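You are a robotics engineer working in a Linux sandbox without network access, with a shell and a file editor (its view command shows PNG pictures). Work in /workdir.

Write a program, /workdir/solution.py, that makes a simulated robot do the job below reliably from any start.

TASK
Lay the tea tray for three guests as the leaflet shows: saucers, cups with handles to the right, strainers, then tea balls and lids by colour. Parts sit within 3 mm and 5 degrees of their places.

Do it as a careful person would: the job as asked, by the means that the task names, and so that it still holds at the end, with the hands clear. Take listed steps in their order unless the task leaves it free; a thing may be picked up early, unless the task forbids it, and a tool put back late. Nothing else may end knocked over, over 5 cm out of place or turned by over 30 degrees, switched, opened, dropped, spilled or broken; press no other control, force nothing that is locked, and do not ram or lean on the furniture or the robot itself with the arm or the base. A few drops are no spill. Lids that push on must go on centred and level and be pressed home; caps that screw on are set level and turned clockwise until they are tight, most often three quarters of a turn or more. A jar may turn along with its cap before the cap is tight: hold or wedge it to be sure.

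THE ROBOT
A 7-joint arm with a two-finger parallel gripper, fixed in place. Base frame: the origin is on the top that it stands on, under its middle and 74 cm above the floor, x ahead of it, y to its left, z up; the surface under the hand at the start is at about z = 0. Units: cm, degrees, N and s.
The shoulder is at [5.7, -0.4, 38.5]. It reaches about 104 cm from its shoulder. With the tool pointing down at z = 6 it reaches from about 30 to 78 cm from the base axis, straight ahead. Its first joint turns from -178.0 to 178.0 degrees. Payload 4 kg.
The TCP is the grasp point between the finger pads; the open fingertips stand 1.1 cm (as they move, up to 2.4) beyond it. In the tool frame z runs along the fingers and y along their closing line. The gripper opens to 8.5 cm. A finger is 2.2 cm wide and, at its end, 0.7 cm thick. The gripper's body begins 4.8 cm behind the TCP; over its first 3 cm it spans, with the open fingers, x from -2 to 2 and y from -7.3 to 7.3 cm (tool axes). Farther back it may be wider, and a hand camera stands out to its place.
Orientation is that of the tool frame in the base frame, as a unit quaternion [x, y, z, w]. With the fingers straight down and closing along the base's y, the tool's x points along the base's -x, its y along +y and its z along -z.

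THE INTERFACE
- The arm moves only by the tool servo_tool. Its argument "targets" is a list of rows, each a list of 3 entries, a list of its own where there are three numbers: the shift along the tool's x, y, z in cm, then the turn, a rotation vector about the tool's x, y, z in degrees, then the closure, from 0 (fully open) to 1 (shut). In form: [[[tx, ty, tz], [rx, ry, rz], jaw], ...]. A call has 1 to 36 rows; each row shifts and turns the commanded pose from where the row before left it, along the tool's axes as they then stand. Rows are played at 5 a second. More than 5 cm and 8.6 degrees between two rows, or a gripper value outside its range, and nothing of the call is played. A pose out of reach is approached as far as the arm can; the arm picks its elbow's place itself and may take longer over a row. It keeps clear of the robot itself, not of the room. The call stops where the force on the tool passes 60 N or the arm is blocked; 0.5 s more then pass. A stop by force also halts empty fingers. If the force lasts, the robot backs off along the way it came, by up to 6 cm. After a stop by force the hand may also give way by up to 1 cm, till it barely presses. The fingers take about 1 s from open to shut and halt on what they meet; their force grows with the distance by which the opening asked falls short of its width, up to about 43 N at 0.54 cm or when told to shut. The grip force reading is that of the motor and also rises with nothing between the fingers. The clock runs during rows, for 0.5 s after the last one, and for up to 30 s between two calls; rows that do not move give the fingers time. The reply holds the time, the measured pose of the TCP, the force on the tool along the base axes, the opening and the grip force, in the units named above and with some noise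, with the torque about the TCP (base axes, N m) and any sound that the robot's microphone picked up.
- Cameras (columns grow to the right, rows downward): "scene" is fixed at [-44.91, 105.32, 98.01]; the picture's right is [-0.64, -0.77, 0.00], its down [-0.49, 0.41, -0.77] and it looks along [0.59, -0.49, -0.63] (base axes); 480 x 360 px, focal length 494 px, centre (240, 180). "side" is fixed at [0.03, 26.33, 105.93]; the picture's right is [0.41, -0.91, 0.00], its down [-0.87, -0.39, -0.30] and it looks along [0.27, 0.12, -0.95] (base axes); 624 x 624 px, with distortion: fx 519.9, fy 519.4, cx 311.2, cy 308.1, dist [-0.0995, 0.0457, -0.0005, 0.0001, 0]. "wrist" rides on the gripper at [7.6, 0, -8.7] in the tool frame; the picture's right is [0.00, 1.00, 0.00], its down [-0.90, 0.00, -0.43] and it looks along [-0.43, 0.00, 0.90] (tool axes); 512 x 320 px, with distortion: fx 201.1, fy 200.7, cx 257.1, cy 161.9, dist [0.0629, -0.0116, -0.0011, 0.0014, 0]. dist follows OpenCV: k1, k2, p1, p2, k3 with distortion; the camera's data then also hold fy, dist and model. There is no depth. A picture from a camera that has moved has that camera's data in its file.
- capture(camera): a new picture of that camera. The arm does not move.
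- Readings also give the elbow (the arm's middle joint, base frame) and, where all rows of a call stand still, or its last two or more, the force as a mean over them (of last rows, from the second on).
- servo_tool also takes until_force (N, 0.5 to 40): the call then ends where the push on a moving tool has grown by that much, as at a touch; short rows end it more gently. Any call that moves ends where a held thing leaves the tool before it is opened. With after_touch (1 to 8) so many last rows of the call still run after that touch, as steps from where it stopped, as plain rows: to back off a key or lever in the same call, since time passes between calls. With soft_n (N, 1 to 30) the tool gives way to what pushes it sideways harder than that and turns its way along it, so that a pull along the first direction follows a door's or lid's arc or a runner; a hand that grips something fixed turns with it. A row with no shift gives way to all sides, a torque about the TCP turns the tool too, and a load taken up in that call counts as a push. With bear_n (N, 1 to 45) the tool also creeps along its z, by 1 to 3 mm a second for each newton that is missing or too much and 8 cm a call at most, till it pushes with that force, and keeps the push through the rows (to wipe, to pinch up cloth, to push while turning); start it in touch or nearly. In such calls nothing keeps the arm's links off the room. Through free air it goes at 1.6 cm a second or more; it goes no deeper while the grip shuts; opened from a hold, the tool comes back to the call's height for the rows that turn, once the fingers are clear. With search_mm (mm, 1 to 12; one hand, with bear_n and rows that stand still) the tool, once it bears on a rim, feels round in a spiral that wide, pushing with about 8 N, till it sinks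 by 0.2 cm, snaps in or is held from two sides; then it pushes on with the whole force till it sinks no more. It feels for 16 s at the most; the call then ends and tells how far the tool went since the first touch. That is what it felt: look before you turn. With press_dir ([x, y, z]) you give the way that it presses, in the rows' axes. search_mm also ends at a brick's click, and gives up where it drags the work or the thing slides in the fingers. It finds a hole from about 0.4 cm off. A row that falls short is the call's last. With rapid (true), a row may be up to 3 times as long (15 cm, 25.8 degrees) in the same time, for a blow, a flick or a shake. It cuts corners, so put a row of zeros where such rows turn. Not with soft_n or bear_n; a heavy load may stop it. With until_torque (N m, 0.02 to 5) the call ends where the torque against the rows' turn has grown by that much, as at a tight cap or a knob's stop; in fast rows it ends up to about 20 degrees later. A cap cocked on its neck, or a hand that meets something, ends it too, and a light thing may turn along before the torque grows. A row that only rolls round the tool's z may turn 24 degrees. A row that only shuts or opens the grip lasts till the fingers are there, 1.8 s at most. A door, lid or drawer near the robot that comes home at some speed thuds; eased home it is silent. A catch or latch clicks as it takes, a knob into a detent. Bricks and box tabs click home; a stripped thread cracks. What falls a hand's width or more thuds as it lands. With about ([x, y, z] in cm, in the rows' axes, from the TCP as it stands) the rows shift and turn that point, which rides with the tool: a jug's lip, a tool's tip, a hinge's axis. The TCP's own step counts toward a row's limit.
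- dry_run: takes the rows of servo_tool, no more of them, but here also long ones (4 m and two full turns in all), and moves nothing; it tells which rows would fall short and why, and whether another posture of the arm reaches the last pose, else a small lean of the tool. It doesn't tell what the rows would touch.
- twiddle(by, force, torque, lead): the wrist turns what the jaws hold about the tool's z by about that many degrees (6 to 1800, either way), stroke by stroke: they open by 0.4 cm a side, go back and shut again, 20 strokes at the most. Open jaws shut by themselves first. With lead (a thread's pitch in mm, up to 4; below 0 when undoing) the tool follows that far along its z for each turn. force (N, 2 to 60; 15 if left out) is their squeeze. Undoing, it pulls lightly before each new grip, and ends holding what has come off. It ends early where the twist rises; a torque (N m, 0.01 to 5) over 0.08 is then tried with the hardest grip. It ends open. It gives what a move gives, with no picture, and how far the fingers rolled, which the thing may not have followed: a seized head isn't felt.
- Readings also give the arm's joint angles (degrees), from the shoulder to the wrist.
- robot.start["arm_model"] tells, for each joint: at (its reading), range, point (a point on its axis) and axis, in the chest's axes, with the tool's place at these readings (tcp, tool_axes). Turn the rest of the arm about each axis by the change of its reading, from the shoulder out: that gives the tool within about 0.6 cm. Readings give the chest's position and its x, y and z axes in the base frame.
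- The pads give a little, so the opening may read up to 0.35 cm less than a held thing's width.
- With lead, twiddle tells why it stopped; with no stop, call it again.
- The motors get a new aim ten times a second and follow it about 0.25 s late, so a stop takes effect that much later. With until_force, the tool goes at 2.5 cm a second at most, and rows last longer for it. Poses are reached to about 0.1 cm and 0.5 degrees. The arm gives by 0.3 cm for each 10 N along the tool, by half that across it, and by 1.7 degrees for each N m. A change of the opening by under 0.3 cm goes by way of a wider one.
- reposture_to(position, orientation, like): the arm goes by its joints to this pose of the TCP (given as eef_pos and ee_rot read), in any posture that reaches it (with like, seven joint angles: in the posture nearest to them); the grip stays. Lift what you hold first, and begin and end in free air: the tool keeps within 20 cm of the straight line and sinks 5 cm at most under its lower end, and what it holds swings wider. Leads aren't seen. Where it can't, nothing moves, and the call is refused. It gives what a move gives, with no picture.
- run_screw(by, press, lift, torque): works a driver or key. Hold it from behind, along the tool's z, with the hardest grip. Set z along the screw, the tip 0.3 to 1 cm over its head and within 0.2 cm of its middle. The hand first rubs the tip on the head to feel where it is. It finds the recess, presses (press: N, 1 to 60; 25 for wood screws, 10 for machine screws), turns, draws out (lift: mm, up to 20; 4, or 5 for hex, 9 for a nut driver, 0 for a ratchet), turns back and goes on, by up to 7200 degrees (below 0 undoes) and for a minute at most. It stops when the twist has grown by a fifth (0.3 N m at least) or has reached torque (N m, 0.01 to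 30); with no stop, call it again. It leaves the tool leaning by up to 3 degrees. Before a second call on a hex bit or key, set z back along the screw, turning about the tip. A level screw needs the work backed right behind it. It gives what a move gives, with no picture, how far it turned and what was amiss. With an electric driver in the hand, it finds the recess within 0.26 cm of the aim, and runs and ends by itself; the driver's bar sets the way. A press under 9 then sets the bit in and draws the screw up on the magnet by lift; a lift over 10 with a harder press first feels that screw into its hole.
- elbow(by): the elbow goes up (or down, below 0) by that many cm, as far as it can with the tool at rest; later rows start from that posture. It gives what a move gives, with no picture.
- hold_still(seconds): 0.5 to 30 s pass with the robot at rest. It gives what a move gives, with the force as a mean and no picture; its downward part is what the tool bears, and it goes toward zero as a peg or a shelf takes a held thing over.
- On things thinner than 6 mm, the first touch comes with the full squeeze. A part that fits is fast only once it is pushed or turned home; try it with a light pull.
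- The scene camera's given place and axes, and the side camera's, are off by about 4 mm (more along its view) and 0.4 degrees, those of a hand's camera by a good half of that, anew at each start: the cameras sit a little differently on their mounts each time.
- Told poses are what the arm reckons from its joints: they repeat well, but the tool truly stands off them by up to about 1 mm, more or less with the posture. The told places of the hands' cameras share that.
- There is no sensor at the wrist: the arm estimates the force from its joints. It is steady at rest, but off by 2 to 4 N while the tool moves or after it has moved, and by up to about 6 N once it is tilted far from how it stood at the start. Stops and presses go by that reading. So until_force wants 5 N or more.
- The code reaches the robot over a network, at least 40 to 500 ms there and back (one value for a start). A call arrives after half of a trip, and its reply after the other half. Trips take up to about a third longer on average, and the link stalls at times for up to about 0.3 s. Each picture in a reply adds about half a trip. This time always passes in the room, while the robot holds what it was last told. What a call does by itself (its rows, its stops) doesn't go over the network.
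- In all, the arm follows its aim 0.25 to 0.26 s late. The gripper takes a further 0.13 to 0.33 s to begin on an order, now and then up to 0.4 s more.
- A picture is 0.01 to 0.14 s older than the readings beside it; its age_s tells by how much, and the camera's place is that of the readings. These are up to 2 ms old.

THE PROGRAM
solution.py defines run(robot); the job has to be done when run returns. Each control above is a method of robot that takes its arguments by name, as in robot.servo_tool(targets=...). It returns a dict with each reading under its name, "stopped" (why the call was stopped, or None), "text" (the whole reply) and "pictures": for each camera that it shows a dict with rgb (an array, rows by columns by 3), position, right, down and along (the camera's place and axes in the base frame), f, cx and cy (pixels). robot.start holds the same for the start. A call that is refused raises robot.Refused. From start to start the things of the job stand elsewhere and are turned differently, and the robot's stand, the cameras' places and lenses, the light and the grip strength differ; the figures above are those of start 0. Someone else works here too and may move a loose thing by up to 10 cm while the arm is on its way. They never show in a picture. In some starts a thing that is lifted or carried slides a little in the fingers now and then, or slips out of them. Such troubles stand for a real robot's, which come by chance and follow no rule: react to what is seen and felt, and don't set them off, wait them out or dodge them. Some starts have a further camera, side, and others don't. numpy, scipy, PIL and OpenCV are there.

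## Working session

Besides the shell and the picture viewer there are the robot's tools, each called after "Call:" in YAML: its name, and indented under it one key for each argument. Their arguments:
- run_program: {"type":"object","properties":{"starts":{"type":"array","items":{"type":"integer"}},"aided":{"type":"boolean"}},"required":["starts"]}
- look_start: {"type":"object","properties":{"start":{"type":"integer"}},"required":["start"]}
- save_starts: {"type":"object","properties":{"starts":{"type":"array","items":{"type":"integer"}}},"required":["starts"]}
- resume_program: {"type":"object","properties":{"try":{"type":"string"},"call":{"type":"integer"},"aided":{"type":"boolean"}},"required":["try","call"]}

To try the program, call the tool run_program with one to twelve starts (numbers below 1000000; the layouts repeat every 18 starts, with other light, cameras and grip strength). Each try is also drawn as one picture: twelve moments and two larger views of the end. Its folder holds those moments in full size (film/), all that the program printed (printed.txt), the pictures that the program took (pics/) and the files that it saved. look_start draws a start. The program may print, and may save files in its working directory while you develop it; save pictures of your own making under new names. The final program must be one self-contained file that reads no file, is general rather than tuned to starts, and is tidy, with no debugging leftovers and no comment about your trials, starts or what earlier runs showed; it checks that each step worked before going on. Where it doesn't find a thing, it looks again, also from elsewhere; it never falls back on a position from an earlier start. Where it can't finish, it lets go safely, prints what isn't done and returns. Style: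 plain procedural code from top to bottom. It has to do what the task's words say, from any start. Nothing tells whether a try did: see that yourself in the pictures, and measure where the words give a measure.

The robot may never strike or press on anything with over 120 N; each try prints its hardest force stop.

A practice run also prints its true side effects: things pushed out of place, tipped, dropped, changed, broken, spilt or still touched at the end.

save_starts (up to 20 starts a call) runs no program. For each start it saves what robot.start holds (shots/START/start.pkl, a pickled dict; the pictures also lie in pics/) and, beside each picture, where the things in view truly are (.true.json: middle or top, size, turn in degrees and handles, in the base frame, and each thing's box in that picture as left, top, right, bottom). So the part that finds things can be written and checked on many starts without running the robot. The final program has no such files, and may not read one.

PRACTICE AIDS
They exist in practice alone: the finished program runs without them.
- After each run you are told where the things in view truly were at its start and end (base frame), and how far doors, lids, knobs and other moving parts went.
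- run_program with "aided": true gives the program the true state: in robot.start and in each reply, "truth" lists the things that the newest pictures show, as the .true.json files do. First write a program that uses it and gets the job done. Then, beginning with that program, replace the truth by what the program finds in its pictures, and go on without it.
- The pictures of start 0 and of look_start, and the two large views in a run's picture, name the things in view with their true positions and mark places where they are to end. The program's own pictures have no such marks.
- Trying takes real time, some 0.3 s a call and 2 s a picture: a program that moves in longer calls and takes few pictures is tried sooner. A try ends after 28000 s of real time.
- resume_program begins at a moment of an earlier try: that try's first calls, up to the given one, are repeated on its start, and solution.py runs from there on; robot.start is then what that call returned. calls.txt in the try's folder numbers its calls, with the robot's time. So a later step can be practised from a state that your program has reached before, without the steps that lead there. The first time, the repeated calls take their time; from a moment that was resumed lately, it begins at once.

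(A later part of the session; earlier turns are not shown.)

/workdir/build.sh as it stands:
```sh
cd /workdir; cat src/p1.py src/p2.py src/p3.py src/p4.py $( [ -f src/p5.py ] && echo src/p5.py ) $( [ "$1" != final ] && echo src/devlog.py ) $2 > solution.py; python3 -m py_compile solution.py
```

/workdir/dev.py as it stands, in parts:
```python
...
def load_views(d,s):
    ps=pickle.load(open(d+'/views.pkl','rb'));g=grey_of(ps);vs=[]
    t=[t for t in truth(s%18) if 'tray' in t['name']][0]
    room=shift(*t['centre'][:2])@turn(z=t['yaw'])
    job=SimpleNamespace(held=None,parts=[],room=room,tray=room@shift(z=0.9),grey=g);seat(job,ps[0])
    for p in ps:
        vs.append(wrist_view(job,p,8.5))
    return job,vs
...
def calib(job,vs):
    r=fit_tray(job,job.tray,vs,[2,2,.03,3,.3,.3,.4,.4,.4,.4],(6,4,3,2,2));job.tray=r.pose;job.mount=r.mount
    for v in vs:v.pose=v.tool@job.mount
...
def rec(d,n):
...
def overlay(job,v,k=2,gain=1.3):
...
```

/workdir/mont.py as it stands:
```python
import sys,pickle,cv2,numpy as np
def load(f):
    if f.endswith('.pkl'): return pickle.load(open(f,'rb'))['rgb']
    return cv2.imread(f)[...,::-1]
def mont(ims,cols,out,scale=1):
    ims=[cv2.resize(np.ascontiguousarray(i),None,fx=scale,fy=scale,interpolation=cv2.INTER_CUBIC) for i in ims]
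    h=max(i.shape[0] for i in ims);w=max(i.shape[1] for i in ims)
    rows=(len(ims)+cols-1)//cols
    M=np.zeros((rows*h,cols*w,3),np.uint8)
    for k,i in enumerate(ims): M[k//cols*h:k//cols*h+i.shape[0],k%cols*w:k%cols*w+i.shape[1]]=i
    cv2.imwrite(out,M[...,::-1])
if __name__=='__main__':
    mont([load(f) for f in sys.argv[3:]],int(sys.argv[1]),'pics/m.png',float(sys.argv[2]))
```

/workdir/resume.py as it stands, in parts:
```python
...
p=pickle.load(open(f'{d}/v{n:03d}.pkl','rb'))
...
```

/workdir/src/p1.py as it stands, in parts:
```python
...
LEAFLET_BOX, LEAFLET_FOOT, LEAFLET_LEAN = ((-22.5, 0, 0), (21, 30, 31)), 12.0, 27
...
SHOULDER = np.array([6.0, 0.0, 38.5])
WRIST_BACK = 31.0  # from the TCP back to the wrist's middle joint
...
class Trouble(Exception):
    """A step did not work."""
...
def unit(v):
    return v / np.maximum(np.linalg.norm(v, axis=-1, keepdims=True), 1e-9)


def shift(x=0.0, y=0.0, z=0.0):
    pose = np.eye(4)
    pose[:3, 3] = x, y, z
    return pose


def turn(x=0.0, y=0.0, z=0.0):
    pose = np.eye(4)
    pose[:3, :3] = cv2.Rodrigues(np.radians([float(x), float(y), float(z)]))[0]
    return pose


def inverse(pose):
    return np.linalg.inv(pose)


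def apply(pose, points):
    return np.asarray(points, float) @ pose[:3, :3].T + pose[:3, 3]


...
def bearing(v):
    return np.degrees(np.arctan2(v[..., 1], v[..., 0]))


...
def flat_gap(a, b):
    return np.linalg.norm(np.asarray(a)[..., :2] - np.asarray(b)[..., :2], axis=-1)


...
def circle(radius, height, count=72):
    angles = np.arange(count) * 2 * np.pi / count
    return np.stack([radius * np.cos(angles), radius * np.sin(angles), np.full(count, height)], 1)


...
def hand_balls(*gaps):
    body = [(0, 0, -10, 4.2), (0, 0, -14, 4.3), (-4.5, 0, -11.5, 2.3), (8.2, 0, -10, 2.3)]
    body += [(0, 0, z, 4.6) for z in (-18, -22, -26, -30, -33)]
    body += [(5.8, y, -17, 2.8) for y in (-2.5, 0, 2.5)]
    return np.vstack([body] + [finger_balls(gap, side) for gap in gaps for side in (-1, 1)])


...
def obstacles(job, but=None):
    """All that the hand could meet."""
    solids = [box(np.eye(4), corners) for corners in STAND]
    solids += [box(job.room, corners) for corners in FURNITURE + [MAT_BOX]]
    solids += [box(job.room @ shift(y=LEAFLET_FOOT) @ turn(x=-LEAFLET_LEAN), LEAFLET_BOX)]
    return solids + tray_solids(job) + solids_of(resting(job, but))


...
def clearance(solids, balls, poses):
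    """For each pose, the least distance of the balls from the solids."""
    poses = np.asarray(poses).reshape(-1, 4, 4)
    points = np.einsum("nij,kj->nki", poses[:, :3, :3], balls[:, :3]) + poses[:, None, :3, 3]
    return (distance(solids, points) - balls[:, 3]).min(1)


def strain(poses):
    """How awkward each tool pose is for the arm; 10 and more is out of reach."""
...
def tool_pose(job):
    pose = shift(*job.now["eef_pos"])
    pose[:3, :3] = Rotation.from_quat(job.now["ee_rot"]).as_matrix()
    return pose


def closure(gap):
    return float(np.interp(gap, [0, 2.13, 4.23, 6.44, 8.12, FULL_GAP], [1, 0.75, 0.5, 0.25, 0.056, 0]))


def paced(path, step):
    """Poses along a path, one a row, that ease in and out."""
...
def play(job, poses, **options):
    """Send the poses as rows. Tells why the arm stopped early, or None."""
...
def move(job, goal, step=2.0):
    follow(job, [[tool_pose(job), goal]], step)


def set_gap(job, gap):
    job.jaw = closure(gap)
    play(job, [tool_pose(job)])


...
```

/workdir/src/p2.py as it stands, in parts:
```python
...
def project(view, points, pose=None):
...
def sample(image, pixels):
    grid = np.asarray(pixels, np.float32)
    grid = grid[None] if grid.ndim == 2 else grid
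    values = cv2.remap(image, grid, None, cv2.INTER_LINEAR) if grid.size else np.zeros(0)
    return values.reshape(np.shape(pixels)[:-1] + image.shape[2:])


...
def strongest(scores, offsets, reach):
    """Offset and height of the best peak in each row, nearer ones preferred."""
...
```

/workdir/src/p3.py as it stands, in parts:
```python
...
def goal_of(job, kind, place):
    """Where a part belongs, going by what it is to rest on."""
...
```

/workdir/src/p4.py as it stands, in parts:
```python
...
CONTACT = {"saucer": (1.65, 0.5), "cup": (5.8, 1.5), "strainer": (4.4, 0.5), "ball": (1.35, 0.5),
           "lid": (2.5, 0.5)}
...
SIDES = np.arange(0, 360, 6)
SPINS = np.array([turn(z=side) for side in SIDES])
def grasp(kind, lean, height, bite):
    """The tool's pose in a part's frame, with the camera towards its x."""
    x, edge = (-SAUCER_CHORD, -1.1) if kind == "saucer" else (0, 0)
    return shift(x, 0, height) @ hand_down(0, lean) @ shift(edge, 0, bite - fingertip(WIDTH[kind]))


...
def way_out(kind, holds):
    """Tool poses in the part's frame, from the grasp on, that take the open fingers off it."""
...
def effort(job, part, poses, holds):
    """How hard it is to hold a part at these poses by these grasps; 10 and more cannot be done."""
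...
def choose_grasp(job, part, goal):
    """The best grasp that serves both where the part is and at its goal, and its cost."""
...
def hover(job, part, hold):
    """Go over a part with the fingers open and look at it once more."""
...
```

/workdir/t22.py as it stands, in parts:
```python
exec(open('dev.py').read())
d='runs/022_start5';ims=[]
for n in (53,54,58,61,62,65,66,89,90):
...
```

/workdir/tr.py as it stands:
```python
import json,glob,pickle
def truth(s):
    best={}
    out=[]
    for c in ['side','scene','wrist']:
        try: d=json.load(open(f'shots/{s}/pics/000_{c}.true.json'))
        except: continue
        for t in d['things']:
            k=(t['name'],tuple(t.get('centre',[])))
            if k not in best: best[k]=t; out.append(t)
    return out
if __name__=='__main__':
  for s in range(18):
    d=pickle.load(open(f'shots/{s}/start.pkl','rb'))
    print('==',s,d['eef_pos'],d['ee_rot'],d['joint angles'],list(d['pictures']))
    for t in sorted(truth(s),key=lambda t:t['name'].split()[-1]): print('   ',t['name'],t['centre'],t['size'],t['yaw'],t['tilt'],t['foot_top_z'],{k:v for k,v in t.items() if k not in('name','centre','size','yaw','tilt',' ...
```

Call:
resume_program:
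  try: "022_start5"
  call: 187
  aided: true

```text
start 5: the program ran to its end; ended at 403 s after 39 calls; force stops 0; side effects: guest tea red broken; picture: runs/023_start5/film.png
truly, at the start (base frame, cm): bamboo tea tray middle [37.8, 40.0, 2.4], turned -90.0 degrees; saucer middle [41.8, 75.0, 1.9], turned -90.0 degrees; yellow tea cup middle [33.6, 7.7, 4.5], turned -100.0 degrees; tea strainer middle [32.3, 17.5, 3.2], turned -90.0 degrees; yellow tea ball middle [11.1, 59.7, 1.3], turned -111.0 degrees; yellow cup lid middle [26.4, 41.8, 2.6], turned -88.0 degrees; saucer middle [29.3, 75.0, 1.9], turned -90.0 degrees; red tea cup middle [42.3, 16.2, 4.5], turned -90.0 degrees; tea strainer middle [21.3, 24.2, 3.2], turned -132.0 degrees; red tea ball middle [19.0, 64.4, 2.2], turned 124.0 degrees; red cup lid middle [14.1, 36.4, 2.2], turned 79.0 degrees; saucer middle [40.3, 63.5, 1.9], turned -90.0 degrees; green tea cup middle [42.3, 5.2, 4.5], turned -90.0 degrees; tea strainer middle [23.1, 8.8, 3.2], turned 122.0 degrees; green tea ball middle [31.3, 61.6, 2.2], turned -139.0 degrees; green cup lid middle [24.1, 55.3, 2.6], turned -104.0 degrees
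truly, at the end (base frame, cm): bamboo tea tray middle [37.8, 40.0, 2.4], turned -90.0 degrees; saucer middle [37.6, 29.7, 2.5], turned -156.0 degrees; yellow tea cup middle [37.8, 49.2, 5.9], turned -90.0 degrees; tea strainer middle [37.8, 40.1, 8.1], turned -78.0 degrees; yellow tea ball middle [37.7, 50.7, 7.6], turned -135.0 degrees; yellow cup lid middle [26.4, 41.8, 2.6], turned -88.0 degrees; saucer middle [37.6, 40.1, 2.5], turned -164.0 degrees; red tea cup middle [37.8, 38.8, 5.9], turned -89.0 degrees; tea strainer middle [37.7, 50.4, 8.1], turned -132.0 degrees; red tea ball middle [19.0, 64.3, 2.1], turned 122.0 degrees; red cup lid middle [14.1, 36.4, 2.2], turned 79.0 degrees; saucer middle [37.6, 50.5, 2.5], turned -157.0 degrees; green tea cup middle [37.7, 28.4, 5.9], turned -90.0 degrees; tea strainer middle [37.7, 29.8, 8.1], turned 140.0 degrees; green tea ball middle [31.3, 61.6, 2.2], turned -140.0 degrees; green cup lid middle [24.1, 55.3, 2.6], turned -104.0 degrees
w 2.59 2.59
   w 2.55 2.58 (2.92, 0.2, 368.6)
2.58 (2.65, 0.1, 370.1) 2.65 0.1 4.0, -4.0, 55.8, 1.5]
elbow: [13.61, 38.78, 52.8]
chest position: [-0.01, 0.01, 38.48]
chest axes: [[1.0, 0.0, 0.0], [0.0, 1.0, 0.0], [0.0, 0.0, 1.0]]
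    None [[19.0, 64.4, 2.2]] 2.65 0.1
   w 2.55 2.58 (2.92, 0.0, 375.4)
2.55 (3.24, 0.8, 377.0) 2.59 0.3 
    None [[19.1, 64.4, 3.2]] 2.59 0.1
   w 2.54 2.58 (2.88, 0.0, 382.3)
2.52 (3.89, 0.5, 383.8) 2.56 1.1 
    None [[19.0, 64.4, 3.2]] 2.56 1.1
   w 2.55 2.57 (2.95, 0.0, 389.1)
2.49 (2.56, 1.6, 391.0) 2.56 1.4 
    None [[19.1, 64.5, 3.2]] 2.56 1.5
   w 2.55 2.58 (2.95, 0.1, 396.3)
2.46 (2.29, 24.4, 398.0) 2.45 0.1 
    stopped in row 1: the held thing left the tool; the commanded pose is now the measured one [[19.0, 64.3, 2.1]] 2.45 0.2
Stopped: end.
Not done: ball for the red guest, ball for the green guest, lid for the yellow guest, lid for the red guest, lid for the green guest.
```

```bash
cd /workdir && cat > /tmp/x.py <<'E'
def experiment(job):
    job.jaw=closure(4.2);move(job,shift(z=3)@tool_pose(job))
    out=[]
    for k in range(12):
        set_gap(job,4.2);set_gap(job,2.52);a=job.now['finger_gap'];r=job.robot.hold_still(seconds=1);out.append('%.2f>%.2f'%(a,r['finger_gap']))
    print('empty',*out)
    for colour,g in (('red',2.53),('green',2.50)):
        part=[p for p in job.parts if p.kind=='ball' and p.colour==colour][0]
        hold,_=choose_grasp(job,part,goal_of(job,'ball',1));hover(job,part,hold)
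        way=part.pose@way_out('ball',hold)[::-1]
        play(job, paced([tool_pose(job), *way[:3]], 0.5) + paced(way[2:], 0.2) + [way[3]], until_force=8)
        out=[]
        for k in range(36):
            t=job.now['time'];set_gap(job,g);a=(job.now['finger_gap'],job.now['grip_force'],job.now['time']-t)
            r=job.robot.hold_still(seconds=1);out.append('%.2f/%.1f[%.1f]>%.2f/%.1f'%(*a,r['finger_gap'],r['grip_force']))
            set_gap(job,4.2)
        print(g,*out)
        move(job,way[0])
    raise Trouble('end')
E
python3 resume.py 022_start5 58 /tmp/x.py
```

```text
call 187
```

Call:
resume_program:
  try: "022_start5"
  call: 187
  aided: true

```text
start 5: the program ran to its end; ended at 735 s after 263 calls; force stops 0; side effects: none; picture: runs/024_start5/film.png
truly, at the start (base frame, cm): bamboo tea tray middle [37.8, 40.0, 2.4], turned -90.0 degrees; saucer middle [41.8, 75.0, 1.9], turned -90.0 degrees; yellow tea cup middle [33.6, 7.7, 4.5], turned -100.0 degrees; tea strainer middle [32.3, 17.5, 3.2], turned -90.0 degrees; yellow tea ball middle [11.1, 59.7, 1.3], turned -111.0 degrees; yellow cup lid middle [26.4, 41.8, 2.6], turned -88.0 degrees; saucer middle [29.3, 75.0, 1.9], turned -90.0 degrees; red tea cup middle [42.3, 16.2, 4.5], turned -90.0 degrees; tea strainer middle [21.3, 24.2, 3.2], turned -132.0 degrees; red tea ball middle [19.0, 64.4, 2.2], turned 124.0 degrees; red cup lid middle [14.1, 36.4, 2.2], turned 79.0 degrees; saucer middle [40.3, 63.5, 1.9], turned -90.0 degrees; green tea cup middle [42.3, 5.2, 4.5], turned -90.0 degrees; tea strainer middle [23.1, 8.8, 3.2], turned 122.0 degrees; green tea ball middle [31.3, 61.6, 2.2], turned -139.0 degrees; green cup lid middle [24.1, 55.3, 2.6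], turned -104.0 degrees
truly, at the end (base frame, cm): bamboo tea tray middle [37.8, 40.0, 2.4], turned -90.0 degrees; saucer middle [37.6, 29.7, 2.5], turned -156.0 degrees; yellow tea cup middle [37.8, 49.2, 5.9], turned -90.0 degrees; tea strainer middle [37.8, 40.1, 8.1], turned -78.0 degrees; yellow tea ball middle [37.8, 50.7, 7.6], turned -135.0 degrees; yellow cup lid middle [26.4, 41.8, 2.6], turned -88.0 degrees; saucer middle [37.6, 40.1, 2.5], turned -164.0 degrees; red tea cup middle [37.8, 38.8, 5.9], turned -89.0 degrees; tea strainer middle [37.7, 50.4, 8.1], turned -132.0 degrees; red tea ball middle [19.0, 64.3, 2.2], turned 124.0 degrees; red cup lid middle [14.1, 36.4, 2.2], turned 79.0 degrees; saucer middle [37.6, 50.5, 2.5], turned -157.0 degrees; green tea cup middle [37.7, 28.4, 5.9], turned -90.0 degrees; tea strainer middle [37.7, 29.8, 8.1], turned 140.0 degrees; green tea ball middle [31.4, 61.6, 2.2], turned -139.0 degrees; green cup lid middle [24.1, 55.3, 2.6], turned -104.0 degrees
empty 2.52>2.52 2.52>2.52 2.52>2.52 2.52>2.52 2.52>2.52 2.52>2.52 2.52>2.52 2.52>2.52 2.52>2.52 2.52>2.52 2.52>2.52 2.52>2.52
2.53 2.56/0.8[1.2]>2.56/0.9 2.56/0.2[1.4]>2.56/0.2 2.59/0.2[1.2]>2.59/0.5 2.59/0.3[1.4]>2.59/0.1 2.59/0.1[1.4]>2.59/0.3 2.56/1.3[1.3]>2.56/1.2 2.56/0.4[1.2]>2.56/0.3 2.59/0.3[1.2]>2.59/0.3 2.59/0.3[1.2]>2.59/0.3 2.59/0.3[1.2]>2.59/0.5 2.56/1.7[1.3]>2.56/1.2 2.56/0.8[1.4]>2.56/0.9 2.56/0.6[1.4]>2.56/0.7 2.59/0.5[1.4]>2.59/0.3 2.59/0.7[1.4]>2.59/0.3 2.56/1.3[1.3]>2.56/1.1 2.56/0.9[1.2]>2.56/0.5 2.56/1.0[1.2]>2.59/1.2 2.59/0.8[1.2]>2.59/0.4 2.59/0.0[1.2]>2.59/0.4 2.59/0.0[1.2]>2.59/0.2 2.56/0.9[1.2]>2.56/1.3 2.56/0.8[1.2]>2.56/1.3 2.59/0.0[1.5]>2.59/0.9 2.59/0.6[1.5]>2.59/0.6 2.59/0.3[1.2]>2.59/0.2 2.56/1.9[1.2]>2.56/1.7 2.56/0.9[1.2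]>2.56/1.0 2.59/0.4[1.5]>2.59/0.2 2.59/0.0[1.2]>2.59/0.6 2.59/0.5[1.4]>2.59/0.1 2.59/0.5[1.2]>2.59/0.2 2.56/2.0[1.1]>2.56/1.8 2.56/0.7[1.4]>2.56/0.7 2.59/0.8[1.2]>2.59/0.3 2.59/0.4[1.4]>2.59/0.1
2.5 2.56/1.6[1.3]>2.56/1.7 2.56/1.1[1.2]>2.56/0.7 2.56/2.5[1.2]>2.56/2.1 2.56/0.9[1.2]>2.56/1.4 2.56/0.6[1.4]>2.56/1.0 2.56/1.7[1.2]>2.56/2.3 2.56/1.2[1.2]>2.56/1.8 2.56/2.4[1.2]>2.56/1.7 2.56/1.1[1.4]>2.56/0.3 2.56/0.6[1.4]>2.56/0.6 2.56/2.5[1.2]>2.56/1.5 2.56/1.5[1.3]>2.56/0.9 2.56/0.0[1.2]>2.56/0.7 2.56/2.1[1.4]>2.56/1.8 2.56/1.4[1.4]>2.56/0.4 2.56/0.4[1.4]>2.56/0.8 2.56/1.9[1.7]>2.56/2.3 2.56/1.7[1.6]>2.56/1.1 2.56/1.2[1.2]>2.56/0.5 2.56/2.4[1.4]>2.56/1.7 2.56/1.0[1.4]>2.56/1.3 2.56/1.5[1.2]>2.56/0.6 2.56/1.8[1.4]>2.56/2.2 2.56/1.0[1.2]>2.56/0.8 2.59/1.2[1.4]>2.59/0.3 2.56/1.8[1.2]>2.56/2.5 2.56/1.7[1.4]>2.56/1.2 2.56/0.7[1.2]>2.59/0.1 2.56/1.6[1.3]>2.56/1.6 2.56/0.6[1.2]>2.56/1.2 2.56/1.0[1.2]>2.56/1.0 2.56/1.8[1.2]>2.56/1.9 2.56/0.8[1.2]>2.56/0.2 2.56/0.6[1.2]>2.56/1.0 2.56/1.8[1.2]>2.56/2.1 2.56/1.3[1.2]>2.56/0.4
Stopped: end.
Not done: ball for the red guest, ball for the green guest, lid for the yellow guest, lid for the red guest, lid for the green guest.
```

```bash
cd /workdir && cat > /tmp/x.py <<'E'
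def experiment(job):
    job.jaw=closure(4.2);move(job,shift(z=3)@tool_pose(job))
    for colour,gs in (('red',[2.49]*25+[2.48]*25+[2.47]*25),('green',[2.485]*25+[2.46]*25)):
        part=[p for p in job.parts if p.kind=='ball' and p.colour==colour][0]
        hold,_=choose_grasp(job,part,goal_of(job,'ball',1));hover(job,part,hold)
        way=part.pose@way_out('ball',hold)[::-1]
        play(job, paced([tool_pose(job), *way[:3]], 0.5) + paced(way[2:], 0.2) + [way[3]], until_force=8)
        out={}
        for g in gs:
            set_gap(job,g);a=(job.now['finger_gap'],job.now['grip_force'])
            out.setdefault(g,[]).append('%.2f/%.1f'%a)
            set_gap(job,4.2)
            if a[0]<g+.02: break
        for g in out: print(g,*out[g])
        move(job,way[0])
    raise Trouble('end')
E
python3 resume.py 022_start5 58 /tmp/x.py
```

```text
call 187
```

Call:
resume_program:
  try: "022_start5"
  call: 187
  aided: true

```text
start 5: the program ran to its end; ended at 670 s after 231 calls; force stops 0; side effects: none; picture: runs/025_start5/film.png
truly, at the start (base frame, cm): bamboo tea tray middle [37.8, 40.0, 2.4], turned -90.0 degrees; saucer middle [41.8, 75.0, 1.9], turned -90.0 degrees; yellow tea cup middle [33.6, 7.7, 4.5], turned -100.0 degrees; tea strainer middle [32.3, 17.5, 3.2], turned -90.0 degrees; yellow tea ball middle [11.1, 59.7, 1.3], turned -111.0 degrees; yellow cup lid middle [26.4, 41.8, 2.6], turned -88.0 degrees; saucer middle [29.3, 75.0, 1.9], turned -90.0 degrees; red tea cup middle [42.3, 16.2, 4.5], turned -90.0 degrees; tea strainer middle [21.3, 24.2, 3.2], turned -132.0 degrees; red tea ball middle [19.0, 64.4, 2.2], turned 124.0 degrees; red cup lid middle [14.1, 36.4, 2.2], turned 79.0 degrees; saucer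 middle [40.3, 63.5, 1.9], turned -90.0 degrees; green tea cup middle [42.3, 5.2, 4.5], turned -90.0 degrees; tea strainer middle [23.1, 8.8, 3.2], turned 122.0 degrees; green tea ball middle [31.3, 61.6, 2.2], turned -139.0 degrees; green cup lid middle [24.1, 55.3, 2.6], turned -104.0 degrees
truly, at the end (base frame, cm): bamboo tea tray middle [37.8, 40.0, 2.4], turned -90.0 degrees; saucer middle [37.6, 29.7, 2.5], turned -156.0 degrees; yellow tea cup middle [37.8, 49.2, 5.9], turned -90.0 degrees; tea strainer middle [37.8, 40.1, 8.1], turned -78.0 degrees; yellow tea ball middle [37.7, 50.7, 7.6], turned -135.0 degrees; yellow cup lid middle [26.4, 41.8, 2.6], turned -88.0 degrees; saucer middle [37.6, 40.1, 2.5], turned -164.0 degrees; red tea cup middle [37.8, 38.8, 5.9], turned -89.0 degrees; tea strainer middle [37.7, 50.4, 8.1], turned -132.0 degrees; red tea ball middle [19.1, 64.5, 2.1], turned 124.0 degrees; red cup lid middle [14.1, 36.4, 2.2], turned 79.0 degrees; saucer middle [37.6, 50.5, 2.5], turned -157.0 degrees; green tea cup middle [37.7, 28.4, 5.9], turned -90.0 degrees; tea strainer middle [37.7, 29.8, 8.1], turned 140.0 degrees; green tea ball middle [31.3, 61.6, 2.1], turned -140.0 degrees; green cup lid middle [24.1, 55.3, 2.6], turned -104.0 degrees
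2.49 2.56/1.2 2.56/2.0 2.56/0.7 2.56/0.7 2.56/2.1 2.56/1.0 2.56/2.1 2.56/1.4 2.56/0.3 2.56/1.9 2.56/0.7 2.56/2.2 2.56/1.4 2.56/0.6 2.56/2.1 2.56/0.8 2.56/1.9 2.56/1.2 2.56/1.0 2.56/1.7 2.56/0.4 2.56/1.9 2.56/1.3 2.56/0.6 2.56/2.5
2.48 2.56/1.0 2.56/2.3 2.56/1.3 2.56/1.9 2.56/1.3 2.52/2.7 2.56/1.1 2.52/2.2 2.56/1.6 2.56/2.1 2.56/1.5 2.56/2.1 2.56/1.3 2.52/2.1 2.56/1.0 2.56/1.8 2.56/1.2 2.56/2.4 2.56/0.8 2.56/2.1 2.56/1.0 2.56/2.8 2.56/1.4 2.52/2.5 2.56/1.7
2.47 2.56/2.6 2.56/1.6 2.52/2.4 2.56/1.0 2.52/2.3 2.56/1.4 2.52/2.3 2.56/1.2 2.56/2.4 2.45/0.1
2.485 2.56/0.9 2.56/2.3 2.56/1.2 2.56/2.1 2.56/0.9 2.56/1.9 2.56/0.9 2.52/2.7 2.56/1.3 2.56/2.5 2.56/0.7 2.56/2.3 2.56/1.4 2.56/1.8 2.56/1.2 2.56/0.7 2.56/1.7 2.56/1.1 2.56/2.0 2.56/1.7 2.56/1.8 2.56/0.8 2.56/2.3 2.56/1.1 2.52/2.3
2.46 2.48/0.2 2.52/0.0 2.52/0.0 2.52/0.1 2.52/0.0 2.52/0.0 2.52/0.0 2.52/0.0 2.52/0.1 2.52/0.1 2.52/0.0 2.52/0.0 2.52/0.0 2.52/0.2 2.52/0.0 2.52/0.0 2.52/0.0 2.52/0.1 2.52/0.1 2.52/0.1 2.52/0.0 2.52/0.1 2.52/0.1 2.52/0.0 2.52/0.0
Stopped: end.
Not done: ball for the red guest, ball for the green guest, lid for the yellow guest, lid for the red guest, lid for the green guest.
```

```bash
cd /workdir && cat > t23.py <<'E'
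exec(open('dev.py').read())
d='runs/022_start9'
job,v=rec(d,30)
for p in job.parts: p.tried=None;p.refuted=[]
part=max([p for p in job.parts if p.kind=='saucer'],key=lambda p:p.pose[0,3]+p.pose[1,3]);print(part.pose,apply(inverse(job.room),part.pose[:3,3]))
print([(p.kind,p.colour,p.pose[:3,3].round(1).tolist()) for p in job.parts if flat_gap(p.pose[:3,3],part.pose[:3,3])<20])
for lean in (30,35,40,45,50,55,60):
    g=SPINS@grasp('saucer',lean,*CONTACT['saucer'])
    ways=way_out('saucer',g);tools=part.pose@ways
    wr=tools[...,:3,3]-WRIST_BACK*tools[...,:3,2]-SHOULDER;span=np.linalg.norm(wr,axis=-1).max(0);i=span.argmin()
    balls=hand_balls(8.4,8.5)
    print(lean,SIDES[i],span[i].round(1),strain(tools[:,i]),clearance(obstacles(job,part),balls,tools[:,i]),effort(job,part,part.pose,g).min())
mont([overlay(*rec(d,n),1) for n in (3,4,5,6)],2,'pics/m.png')
E
python3 t23.py; grep -n "!!" runs/022_start9/log.txt | head -4 | cut -c1-200; head -3 runs/022_start9/log.txt | cut -c1-200
```

```text
[[ 1.    0.   -0.   58.25]
 [-0.    1.    0.   71.95]
 [ 0.   -0.    1.    0.  ]
 [ 0.    0.    0.    1.  ]] [-31.78  20.41   0.  ]
[('saucer', None, [58.2, 71.9, 0.0])]
30 54 71.9 [0.26 0.14 0.03 0.  ] [-1.32 -2.37 -3.1  -3.06] 10.325204189472071
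35 54 69.9 [0.06 0.   0.   0.  ] [-1.79 -2.84 -3.17 -3.62] 10.428668083324503
40 54 68.1 [0. 0. 0. 0.] [-2.23 -3.28 -3.46 -3.72] 10.455070781241508
45 54 66.6 [0. 0. 0. 0.] [-2.61 -3.67 -3.85 -3.77] 10.360965143895656
50 54 65.4 [0. 0. 0. 0.] [-2.95 -4.   -4.2  -3.88] 10.506087868300956
55 54 64.5 [0. 0. 0. 0.] [-3.24 -4.29 -4.5  -4.05] 10.476590473449889
60 54 64.0 [0. 0. 0. 0.] [-3.46 -4.52 -4.73 -4.27] 10.471502774727053
21:!! set_aside: the hand cannot get at the saucer
25:!! set_aside: the hand cannot get at the saucer
29:!! set_aside: the hand cannot get at the saucer
33:!! set_aside: the hand cannot get at the saucer
survey [-0.12 -0.04 -0.26] [-0.1   0.2  -0.13] [37.6  40.13  0.9 ] []
HOVER  saucer [40.3 63.6  0.9] polar [61. 70.  3. 29.  0. -0.] t 39.2
  refit  saucer v8 s1.00/1.00 d [ 0.02 -0.06  0.02] err [0.01 0.02 0.02] tilt 0.0/0
```

View /workdir/pics/m.png

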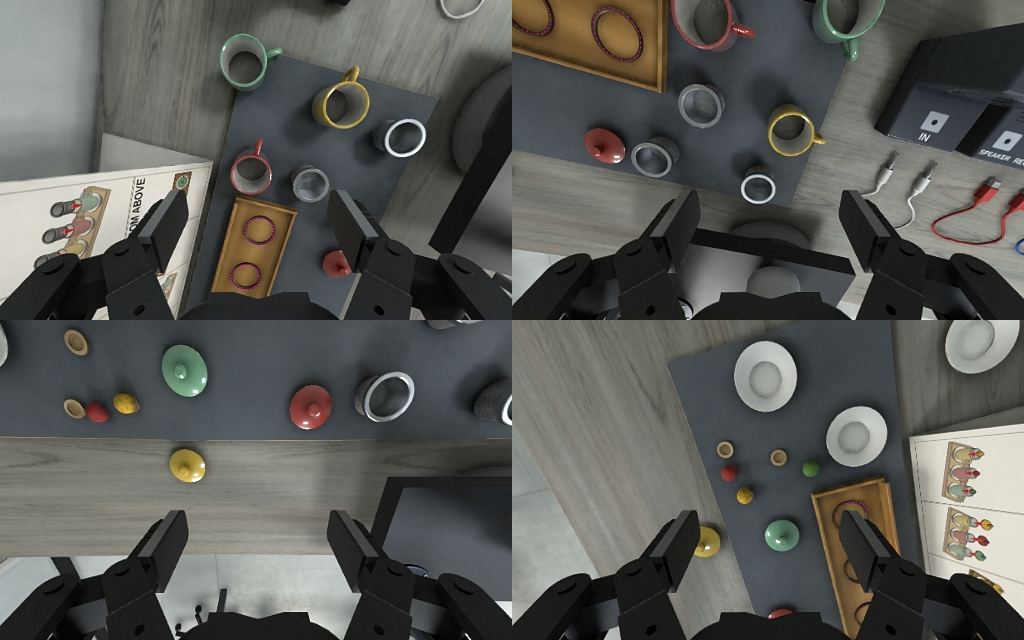

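```bash
cd /workdir && cat > t23.py <<'E'
exec(open('dev.py').read())
d='runs/022_start9'
job,v=rec(d,30)
for p in job.parts: p.tried=None;p.refuted=[]
part=max([p for p in job.parts if p.kind=='saucer'],key=lambda p:p.pose[0,3]+p.pose[1,3])
balls=hand_balls(8.4,8.5)
for lean in (30,35,40,45,50):
    g=SPINS@grasp('saucer',lean,*CONTACT['saucer'])
    ways=way_out('saucer',g);tools=part.pose@ways
    wr=tools[...,:3,3]-WRIST_BACK*tools[...,:3,2]-SHOULDER;span=np.linalg.norm(wr,axis=-1).max(0)
    print(lean,[(int(SIDES[i]),float(span[i].round(1)),clearance(obstacles(job,part),balls,tools[:,i]).min().round(1).item()) for i in range(16,3,-1) if span[i]<75])
ims=[]
L=job.room @ shift(y=LEAFLET_FOOT) @ turn(x=-LEAFLET_LEAN)
for n in (0,2,6,7):
    j,v=rec(d,n);v.pose=v.tool@job.mount;im=cv2.resize(v.picture['rgb'],None,fx=1.4,fy=1.4)
    c=[(-22.5,0,0),(21,0,0),(21,0,31),(-22.5,0,31),(-22.5,0,0)]
    pts=apply(L,np.vstack([np.linspace(a,b,40) for a,b in zip(c,c[1:])]))
    for q in project(v,pts[apply(inverse(v.pose),pts)[:,2]>4]): cv2.circle(im,tuple((q*1.4).round().astype(int).tolist()),1,(255,0,0),-1)
    ims.append(im)
mont(ims,2,'pics/m.png')
E
python3 t23.py; ls runs/022_start9/film | head -3; ls shots/9 shots/9/pics
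```

```text
30 [(84, 74.8, -4.6), (78, 73.8, -4.4), (72, 73.0, -4.2), (66, 72.4, -3.9), (60, 72.1, -3.7), (54, 71.9, -3.1), (48, 72.1, -2.7), (42, 72.4, -2.3), (36, 73.0, -1.6), (30, 73.8, -1.2), (24, 74.8, -0.7)]
35 [(90, 74.6, -6.0), (84, 73.2, -5.1), (78, 72.1, -5.4), (72, 71.2, -4.9), (66, 70.5, -4.3), (60, 70.1, -3.8), (54, 69.9, -3.6), (48, 70.1, -2.9), (42, 70.5, -2.3), (36, 71.2, -1.9), (30, 72.1, -1.5), (24, 73.3, -0.8)]
40 [(90, 73.4, -6.4), (84, 71.9, -6.0), (78, 70.6, -5.8), (72, 69.5, -5.4), (66, 68.8, -5.0), (60, 68.3, -4.3), (54, 68.1, -3.7), (48, 68.3, -3.2), (42, 68.8, -2.4), (36, 69.5, -2.1), (30, 70.6, -1.5), (24, 71.9, -0.8)]
45 [(96, 74.4, -7.9), (90, 72.5, -6.9), (84, 70.8, -6.8), (78, 69.3, -6.2), (72, 68.2, -5.6), (66, 67.3, -5.2), (60, 66.8, -4.6), (54, 66.6, -3.9), (48, 66.8, -3.3), (42, 67.3, -2.7), (36, 68.2, -2.3), (30, 69.4, -1.6), (24, 70.8, -1.0)]
50 [(96, 73.9, -8.5), (90, 71.8, -7.4), (84, 70.0, -7.6), (78, 68.4, -6.8), (72, 67.1, -6.0), (66, 66.2, -5.4), (60, 65.6, -5.1), (54, 65.4, -4.2), (48, 65.6, -3.4), (42, 66.2, -2.9), (36, 67.1, -2.5), (30, 68.4, -1.7), (24, 70.0, -1.1)]
00_0s.png
01_27s.png
02_58s.png
shots/9:
pics
start.pkl

shots/9/pics:
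000_scene.json
000_scene.png
000_scene.true.json
000_side.json
000_side.png
000_side.true.json
000_wrist.json
000_wrist.png
000_wrist.true.json
```

View /workdir/pics/m.png

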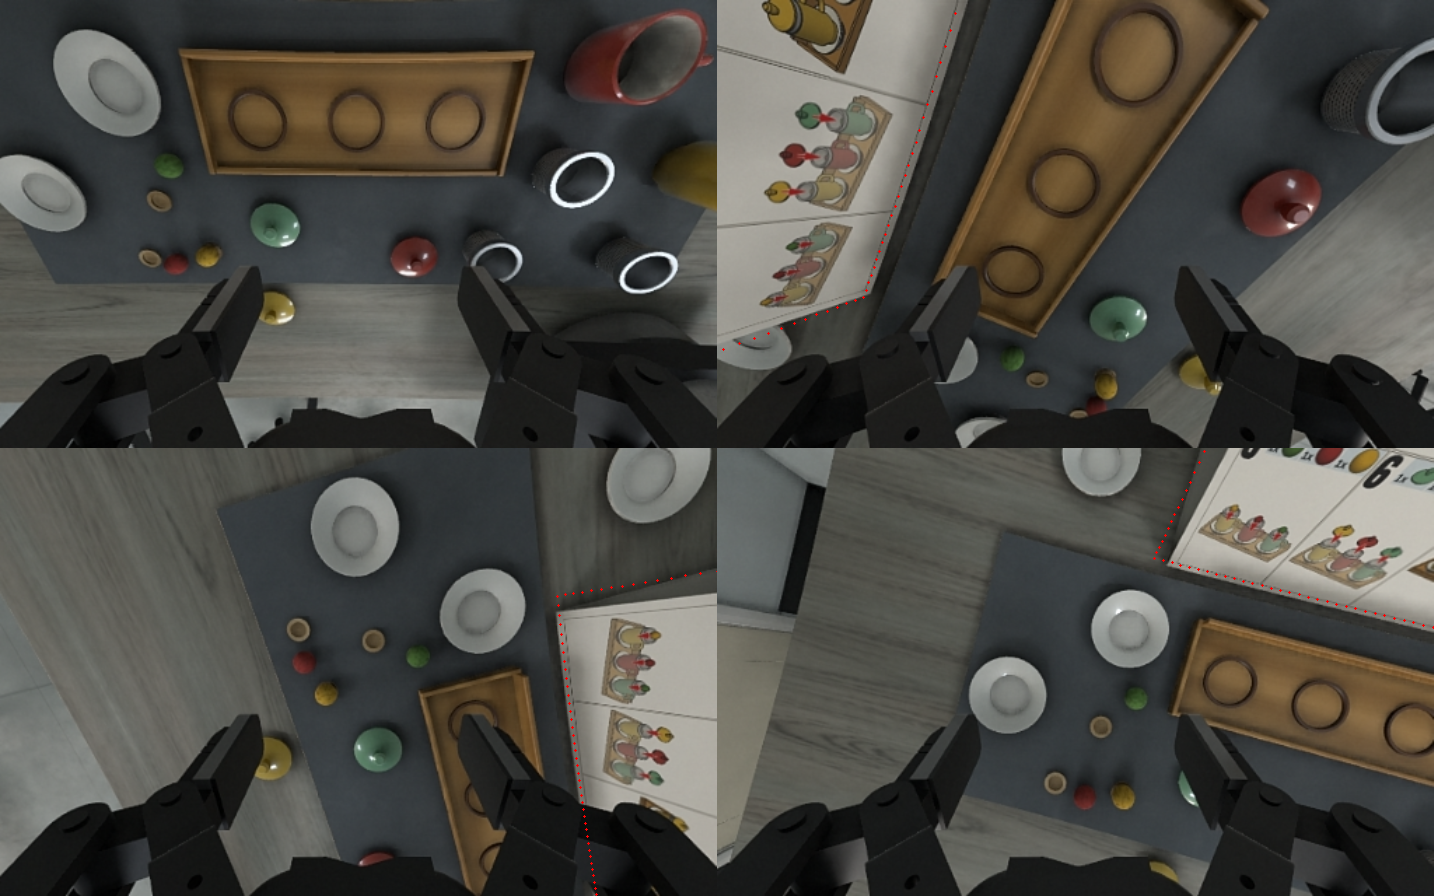

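```bash
cd /workdir && cat > t24.py <<'E'
exec(open('dev.py').read())
from scipy.optimize import least_squares
for d in ('runs/022_start9','runs/022_start5','runs/022_start2','runs/022_start7','runs/018_start6'):
    job,_=rec(d,30);vs=[]
    for n in range(8):
        j,v=rec(d,n);v.pose=v.tool@job.mount;vs.append(v)
    def edge(p,which):
        L=job.room @ shift(y=p[1]) @ turn(x=-p[2])
        if which==0: return apply(L,np.linspace((p[0],0,2),(p[0],0,28),40)),apply(L,np.linspace((p[0]-1,0,2),(p[0]-1,0,28),40))
        if which==1: return apply(L,np.linspace((p[3],0,2),(p[3],0,28),40)),apply(L,np.linspace((p[3]+1,0,2),(p[3]+1,0,28),40))
        z=0.3
        return apply(L,np.linspace((-19,0,z),(19,0,z),40)),apply(L,np.linspace((-19,0,z-1),(19,0,z-1),40))
    p=np.array([-21.2,12.2,27,20.5])
    for reach in (12,8,5,3):
        data=[]
        for v in vs:
            for w in (0,1,2):
                a,b=edge(p,w);pa=project(v,a);t=unit(np.gradient(pa,axis=0));n=t[:,::-1]*[1,-1];n*=np.sign(((project(v,b)-pa)*n).sum(1))[:,None]
                ok=(sample(v.free,pa)>.99)&(apply(inverse(v.pose),a)[:,2]>4)
                if ok.sum()<3: continue
                o=np.arange(-reach-.5,reach+.6,.5);g=v.rgb.mean(-1)
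                s=sample(g,pa[:,None]+(o-1)[:,None]*n[:,None])-sample(g,pa[:,None]+(o+1)[:,None]*n[:,None])
                off,top=strongest(s,o,reach);ok&=top>15
                data.append((v,w,ok,pa+off[:,None]*n,n))
        f=lambda p:np.concatenate([((project(v,edge(p,w)[0])-e)*n).sum(1)[ok] for v,w,ok,e,n in data])
        r=least_squares(f,p,loss='cauchy');p=r.x
    print(d,p,np.median(np.abs(r.fun)).round(2),[sum(x[2].sum() for x in data if x[1]==w) for w in range(3)],job.room[:3,3])
E
python3 t24.py
```

```text
runs/022_start9 [-20.89  11.26  29.6   21.07] 0.2 [np.int64(42), np.int64(34), np.int64(132)] [37.85 40.16 -0.  ]
runs/022_start5 [-21.09  11.77  28.66  21.01] 0.21 [np.int64(43), np.int64(33), np.int64(132)] [37.34 40.03 -0.  ]
runs/022_start2 [-23.07  11.75  30.4   18.68] 0.46 [np.int64(40), np.int64(33), np.int64(130)] [55.06  1.65 -0.  ]
runs/022_start7 [-20.85  11.07  28.55  21.27] 0.22 [np.int64(41), np.int64(36), np.int64(128)] [38.07 40.12  0.  ]
runs/018_start6 [-20.82  11.36  28.72  21.27] 0.25 [np.int64(38), np.int64(33), np.int64(130)] [37.73 30.13 -0.  ]
```

```bash
cd /workdir && ls -d runs/008* | tr '\n' ' '; ls runs/008_start1 | head -5; python3 - <<'E'
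import re
s=open('t24.py').read()
s=s.replace("""for d in ('runs/022_start9','runs/022_start5','runs/022_start2','runs/022_start7','runs/018_start6'):
    job,_=rec(d,30);vs=[]
    for n in range(8):
        j,v=rec(d,n);v.pose=v.tool@job.mount;vs.append(v)""","""for d in sorted(glob.glob('runs/00[789]_start*'),key=lambda d:int(d.split('start')[1])%18):
    if not glob.glob(d+'/views.pkl'): continue
    job,vs=load_views(d,int(d.split('start')[1]));calib(job,vs);job.room=shift(z=-.9)@job.tray""").replace("(12,8,5,3)","(20,12,8,5,3)").replace("[-21.2,12.2,27,20.5]","[-21.2,11.5,29.5,21]").replace("[sum(x[2].sum() for","[int(sum(x[2].sum() for").replace("x[1]==w) for w","x[1]==w)) for w").replace("job.room[:3,3])","job.room[:3,3],round(bearing(job.room[:3,0])))")
open('t24.py','w').write(s)
E
python3 t24.py
```

```text
runs/008_start19 runs/008_start20 runs/008_start23 runs/008_start25 runs/008_start27 runs/008_start30 runs/007_start0 [-21.74  12.29  29.62  20.27] 0.4 [13, 29, 100] [37.6  40.08 -0.  ] -90
runs/008_start19 [-19.08  12.16  30.85  22.72] 0.61 [40, 32, 121] [37.62 40.01 -0.02] -90
runs/007_start2 [-23.08  12.01  29.91  18.52] 0.51 [25, 29, 93] [54.89  1.74 -0.  ] -135
runs/008_start20 [-23.08  11.92  30.72  18.6 ] 0.5 [38, 33, 129] [54.89  1.72 -0.01] -135
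runs/008_start23 [-20.97  11.52  28.73  21.13] 0.31 [42, 34, 132] [37.58 40.04 -0.02] -90
runs/008_start25 [-20.97  11.51  28.53  21.18] 0.27 [43, 37, 133] [37.61 40.06 -0.01] -90
runs/008_start27 [-21.    11.58  28.31  21.16] 0.35 [41, 33, 130] [37.8  40.08 -0.01] -90
runs/008_start30 [-22.3   12.6   29.35  19.65] 0.32 [31, 32, 121] [37.7  35.08 -0.01] -90ls: cannot access 'runs/008_start1': No such file or directory
```

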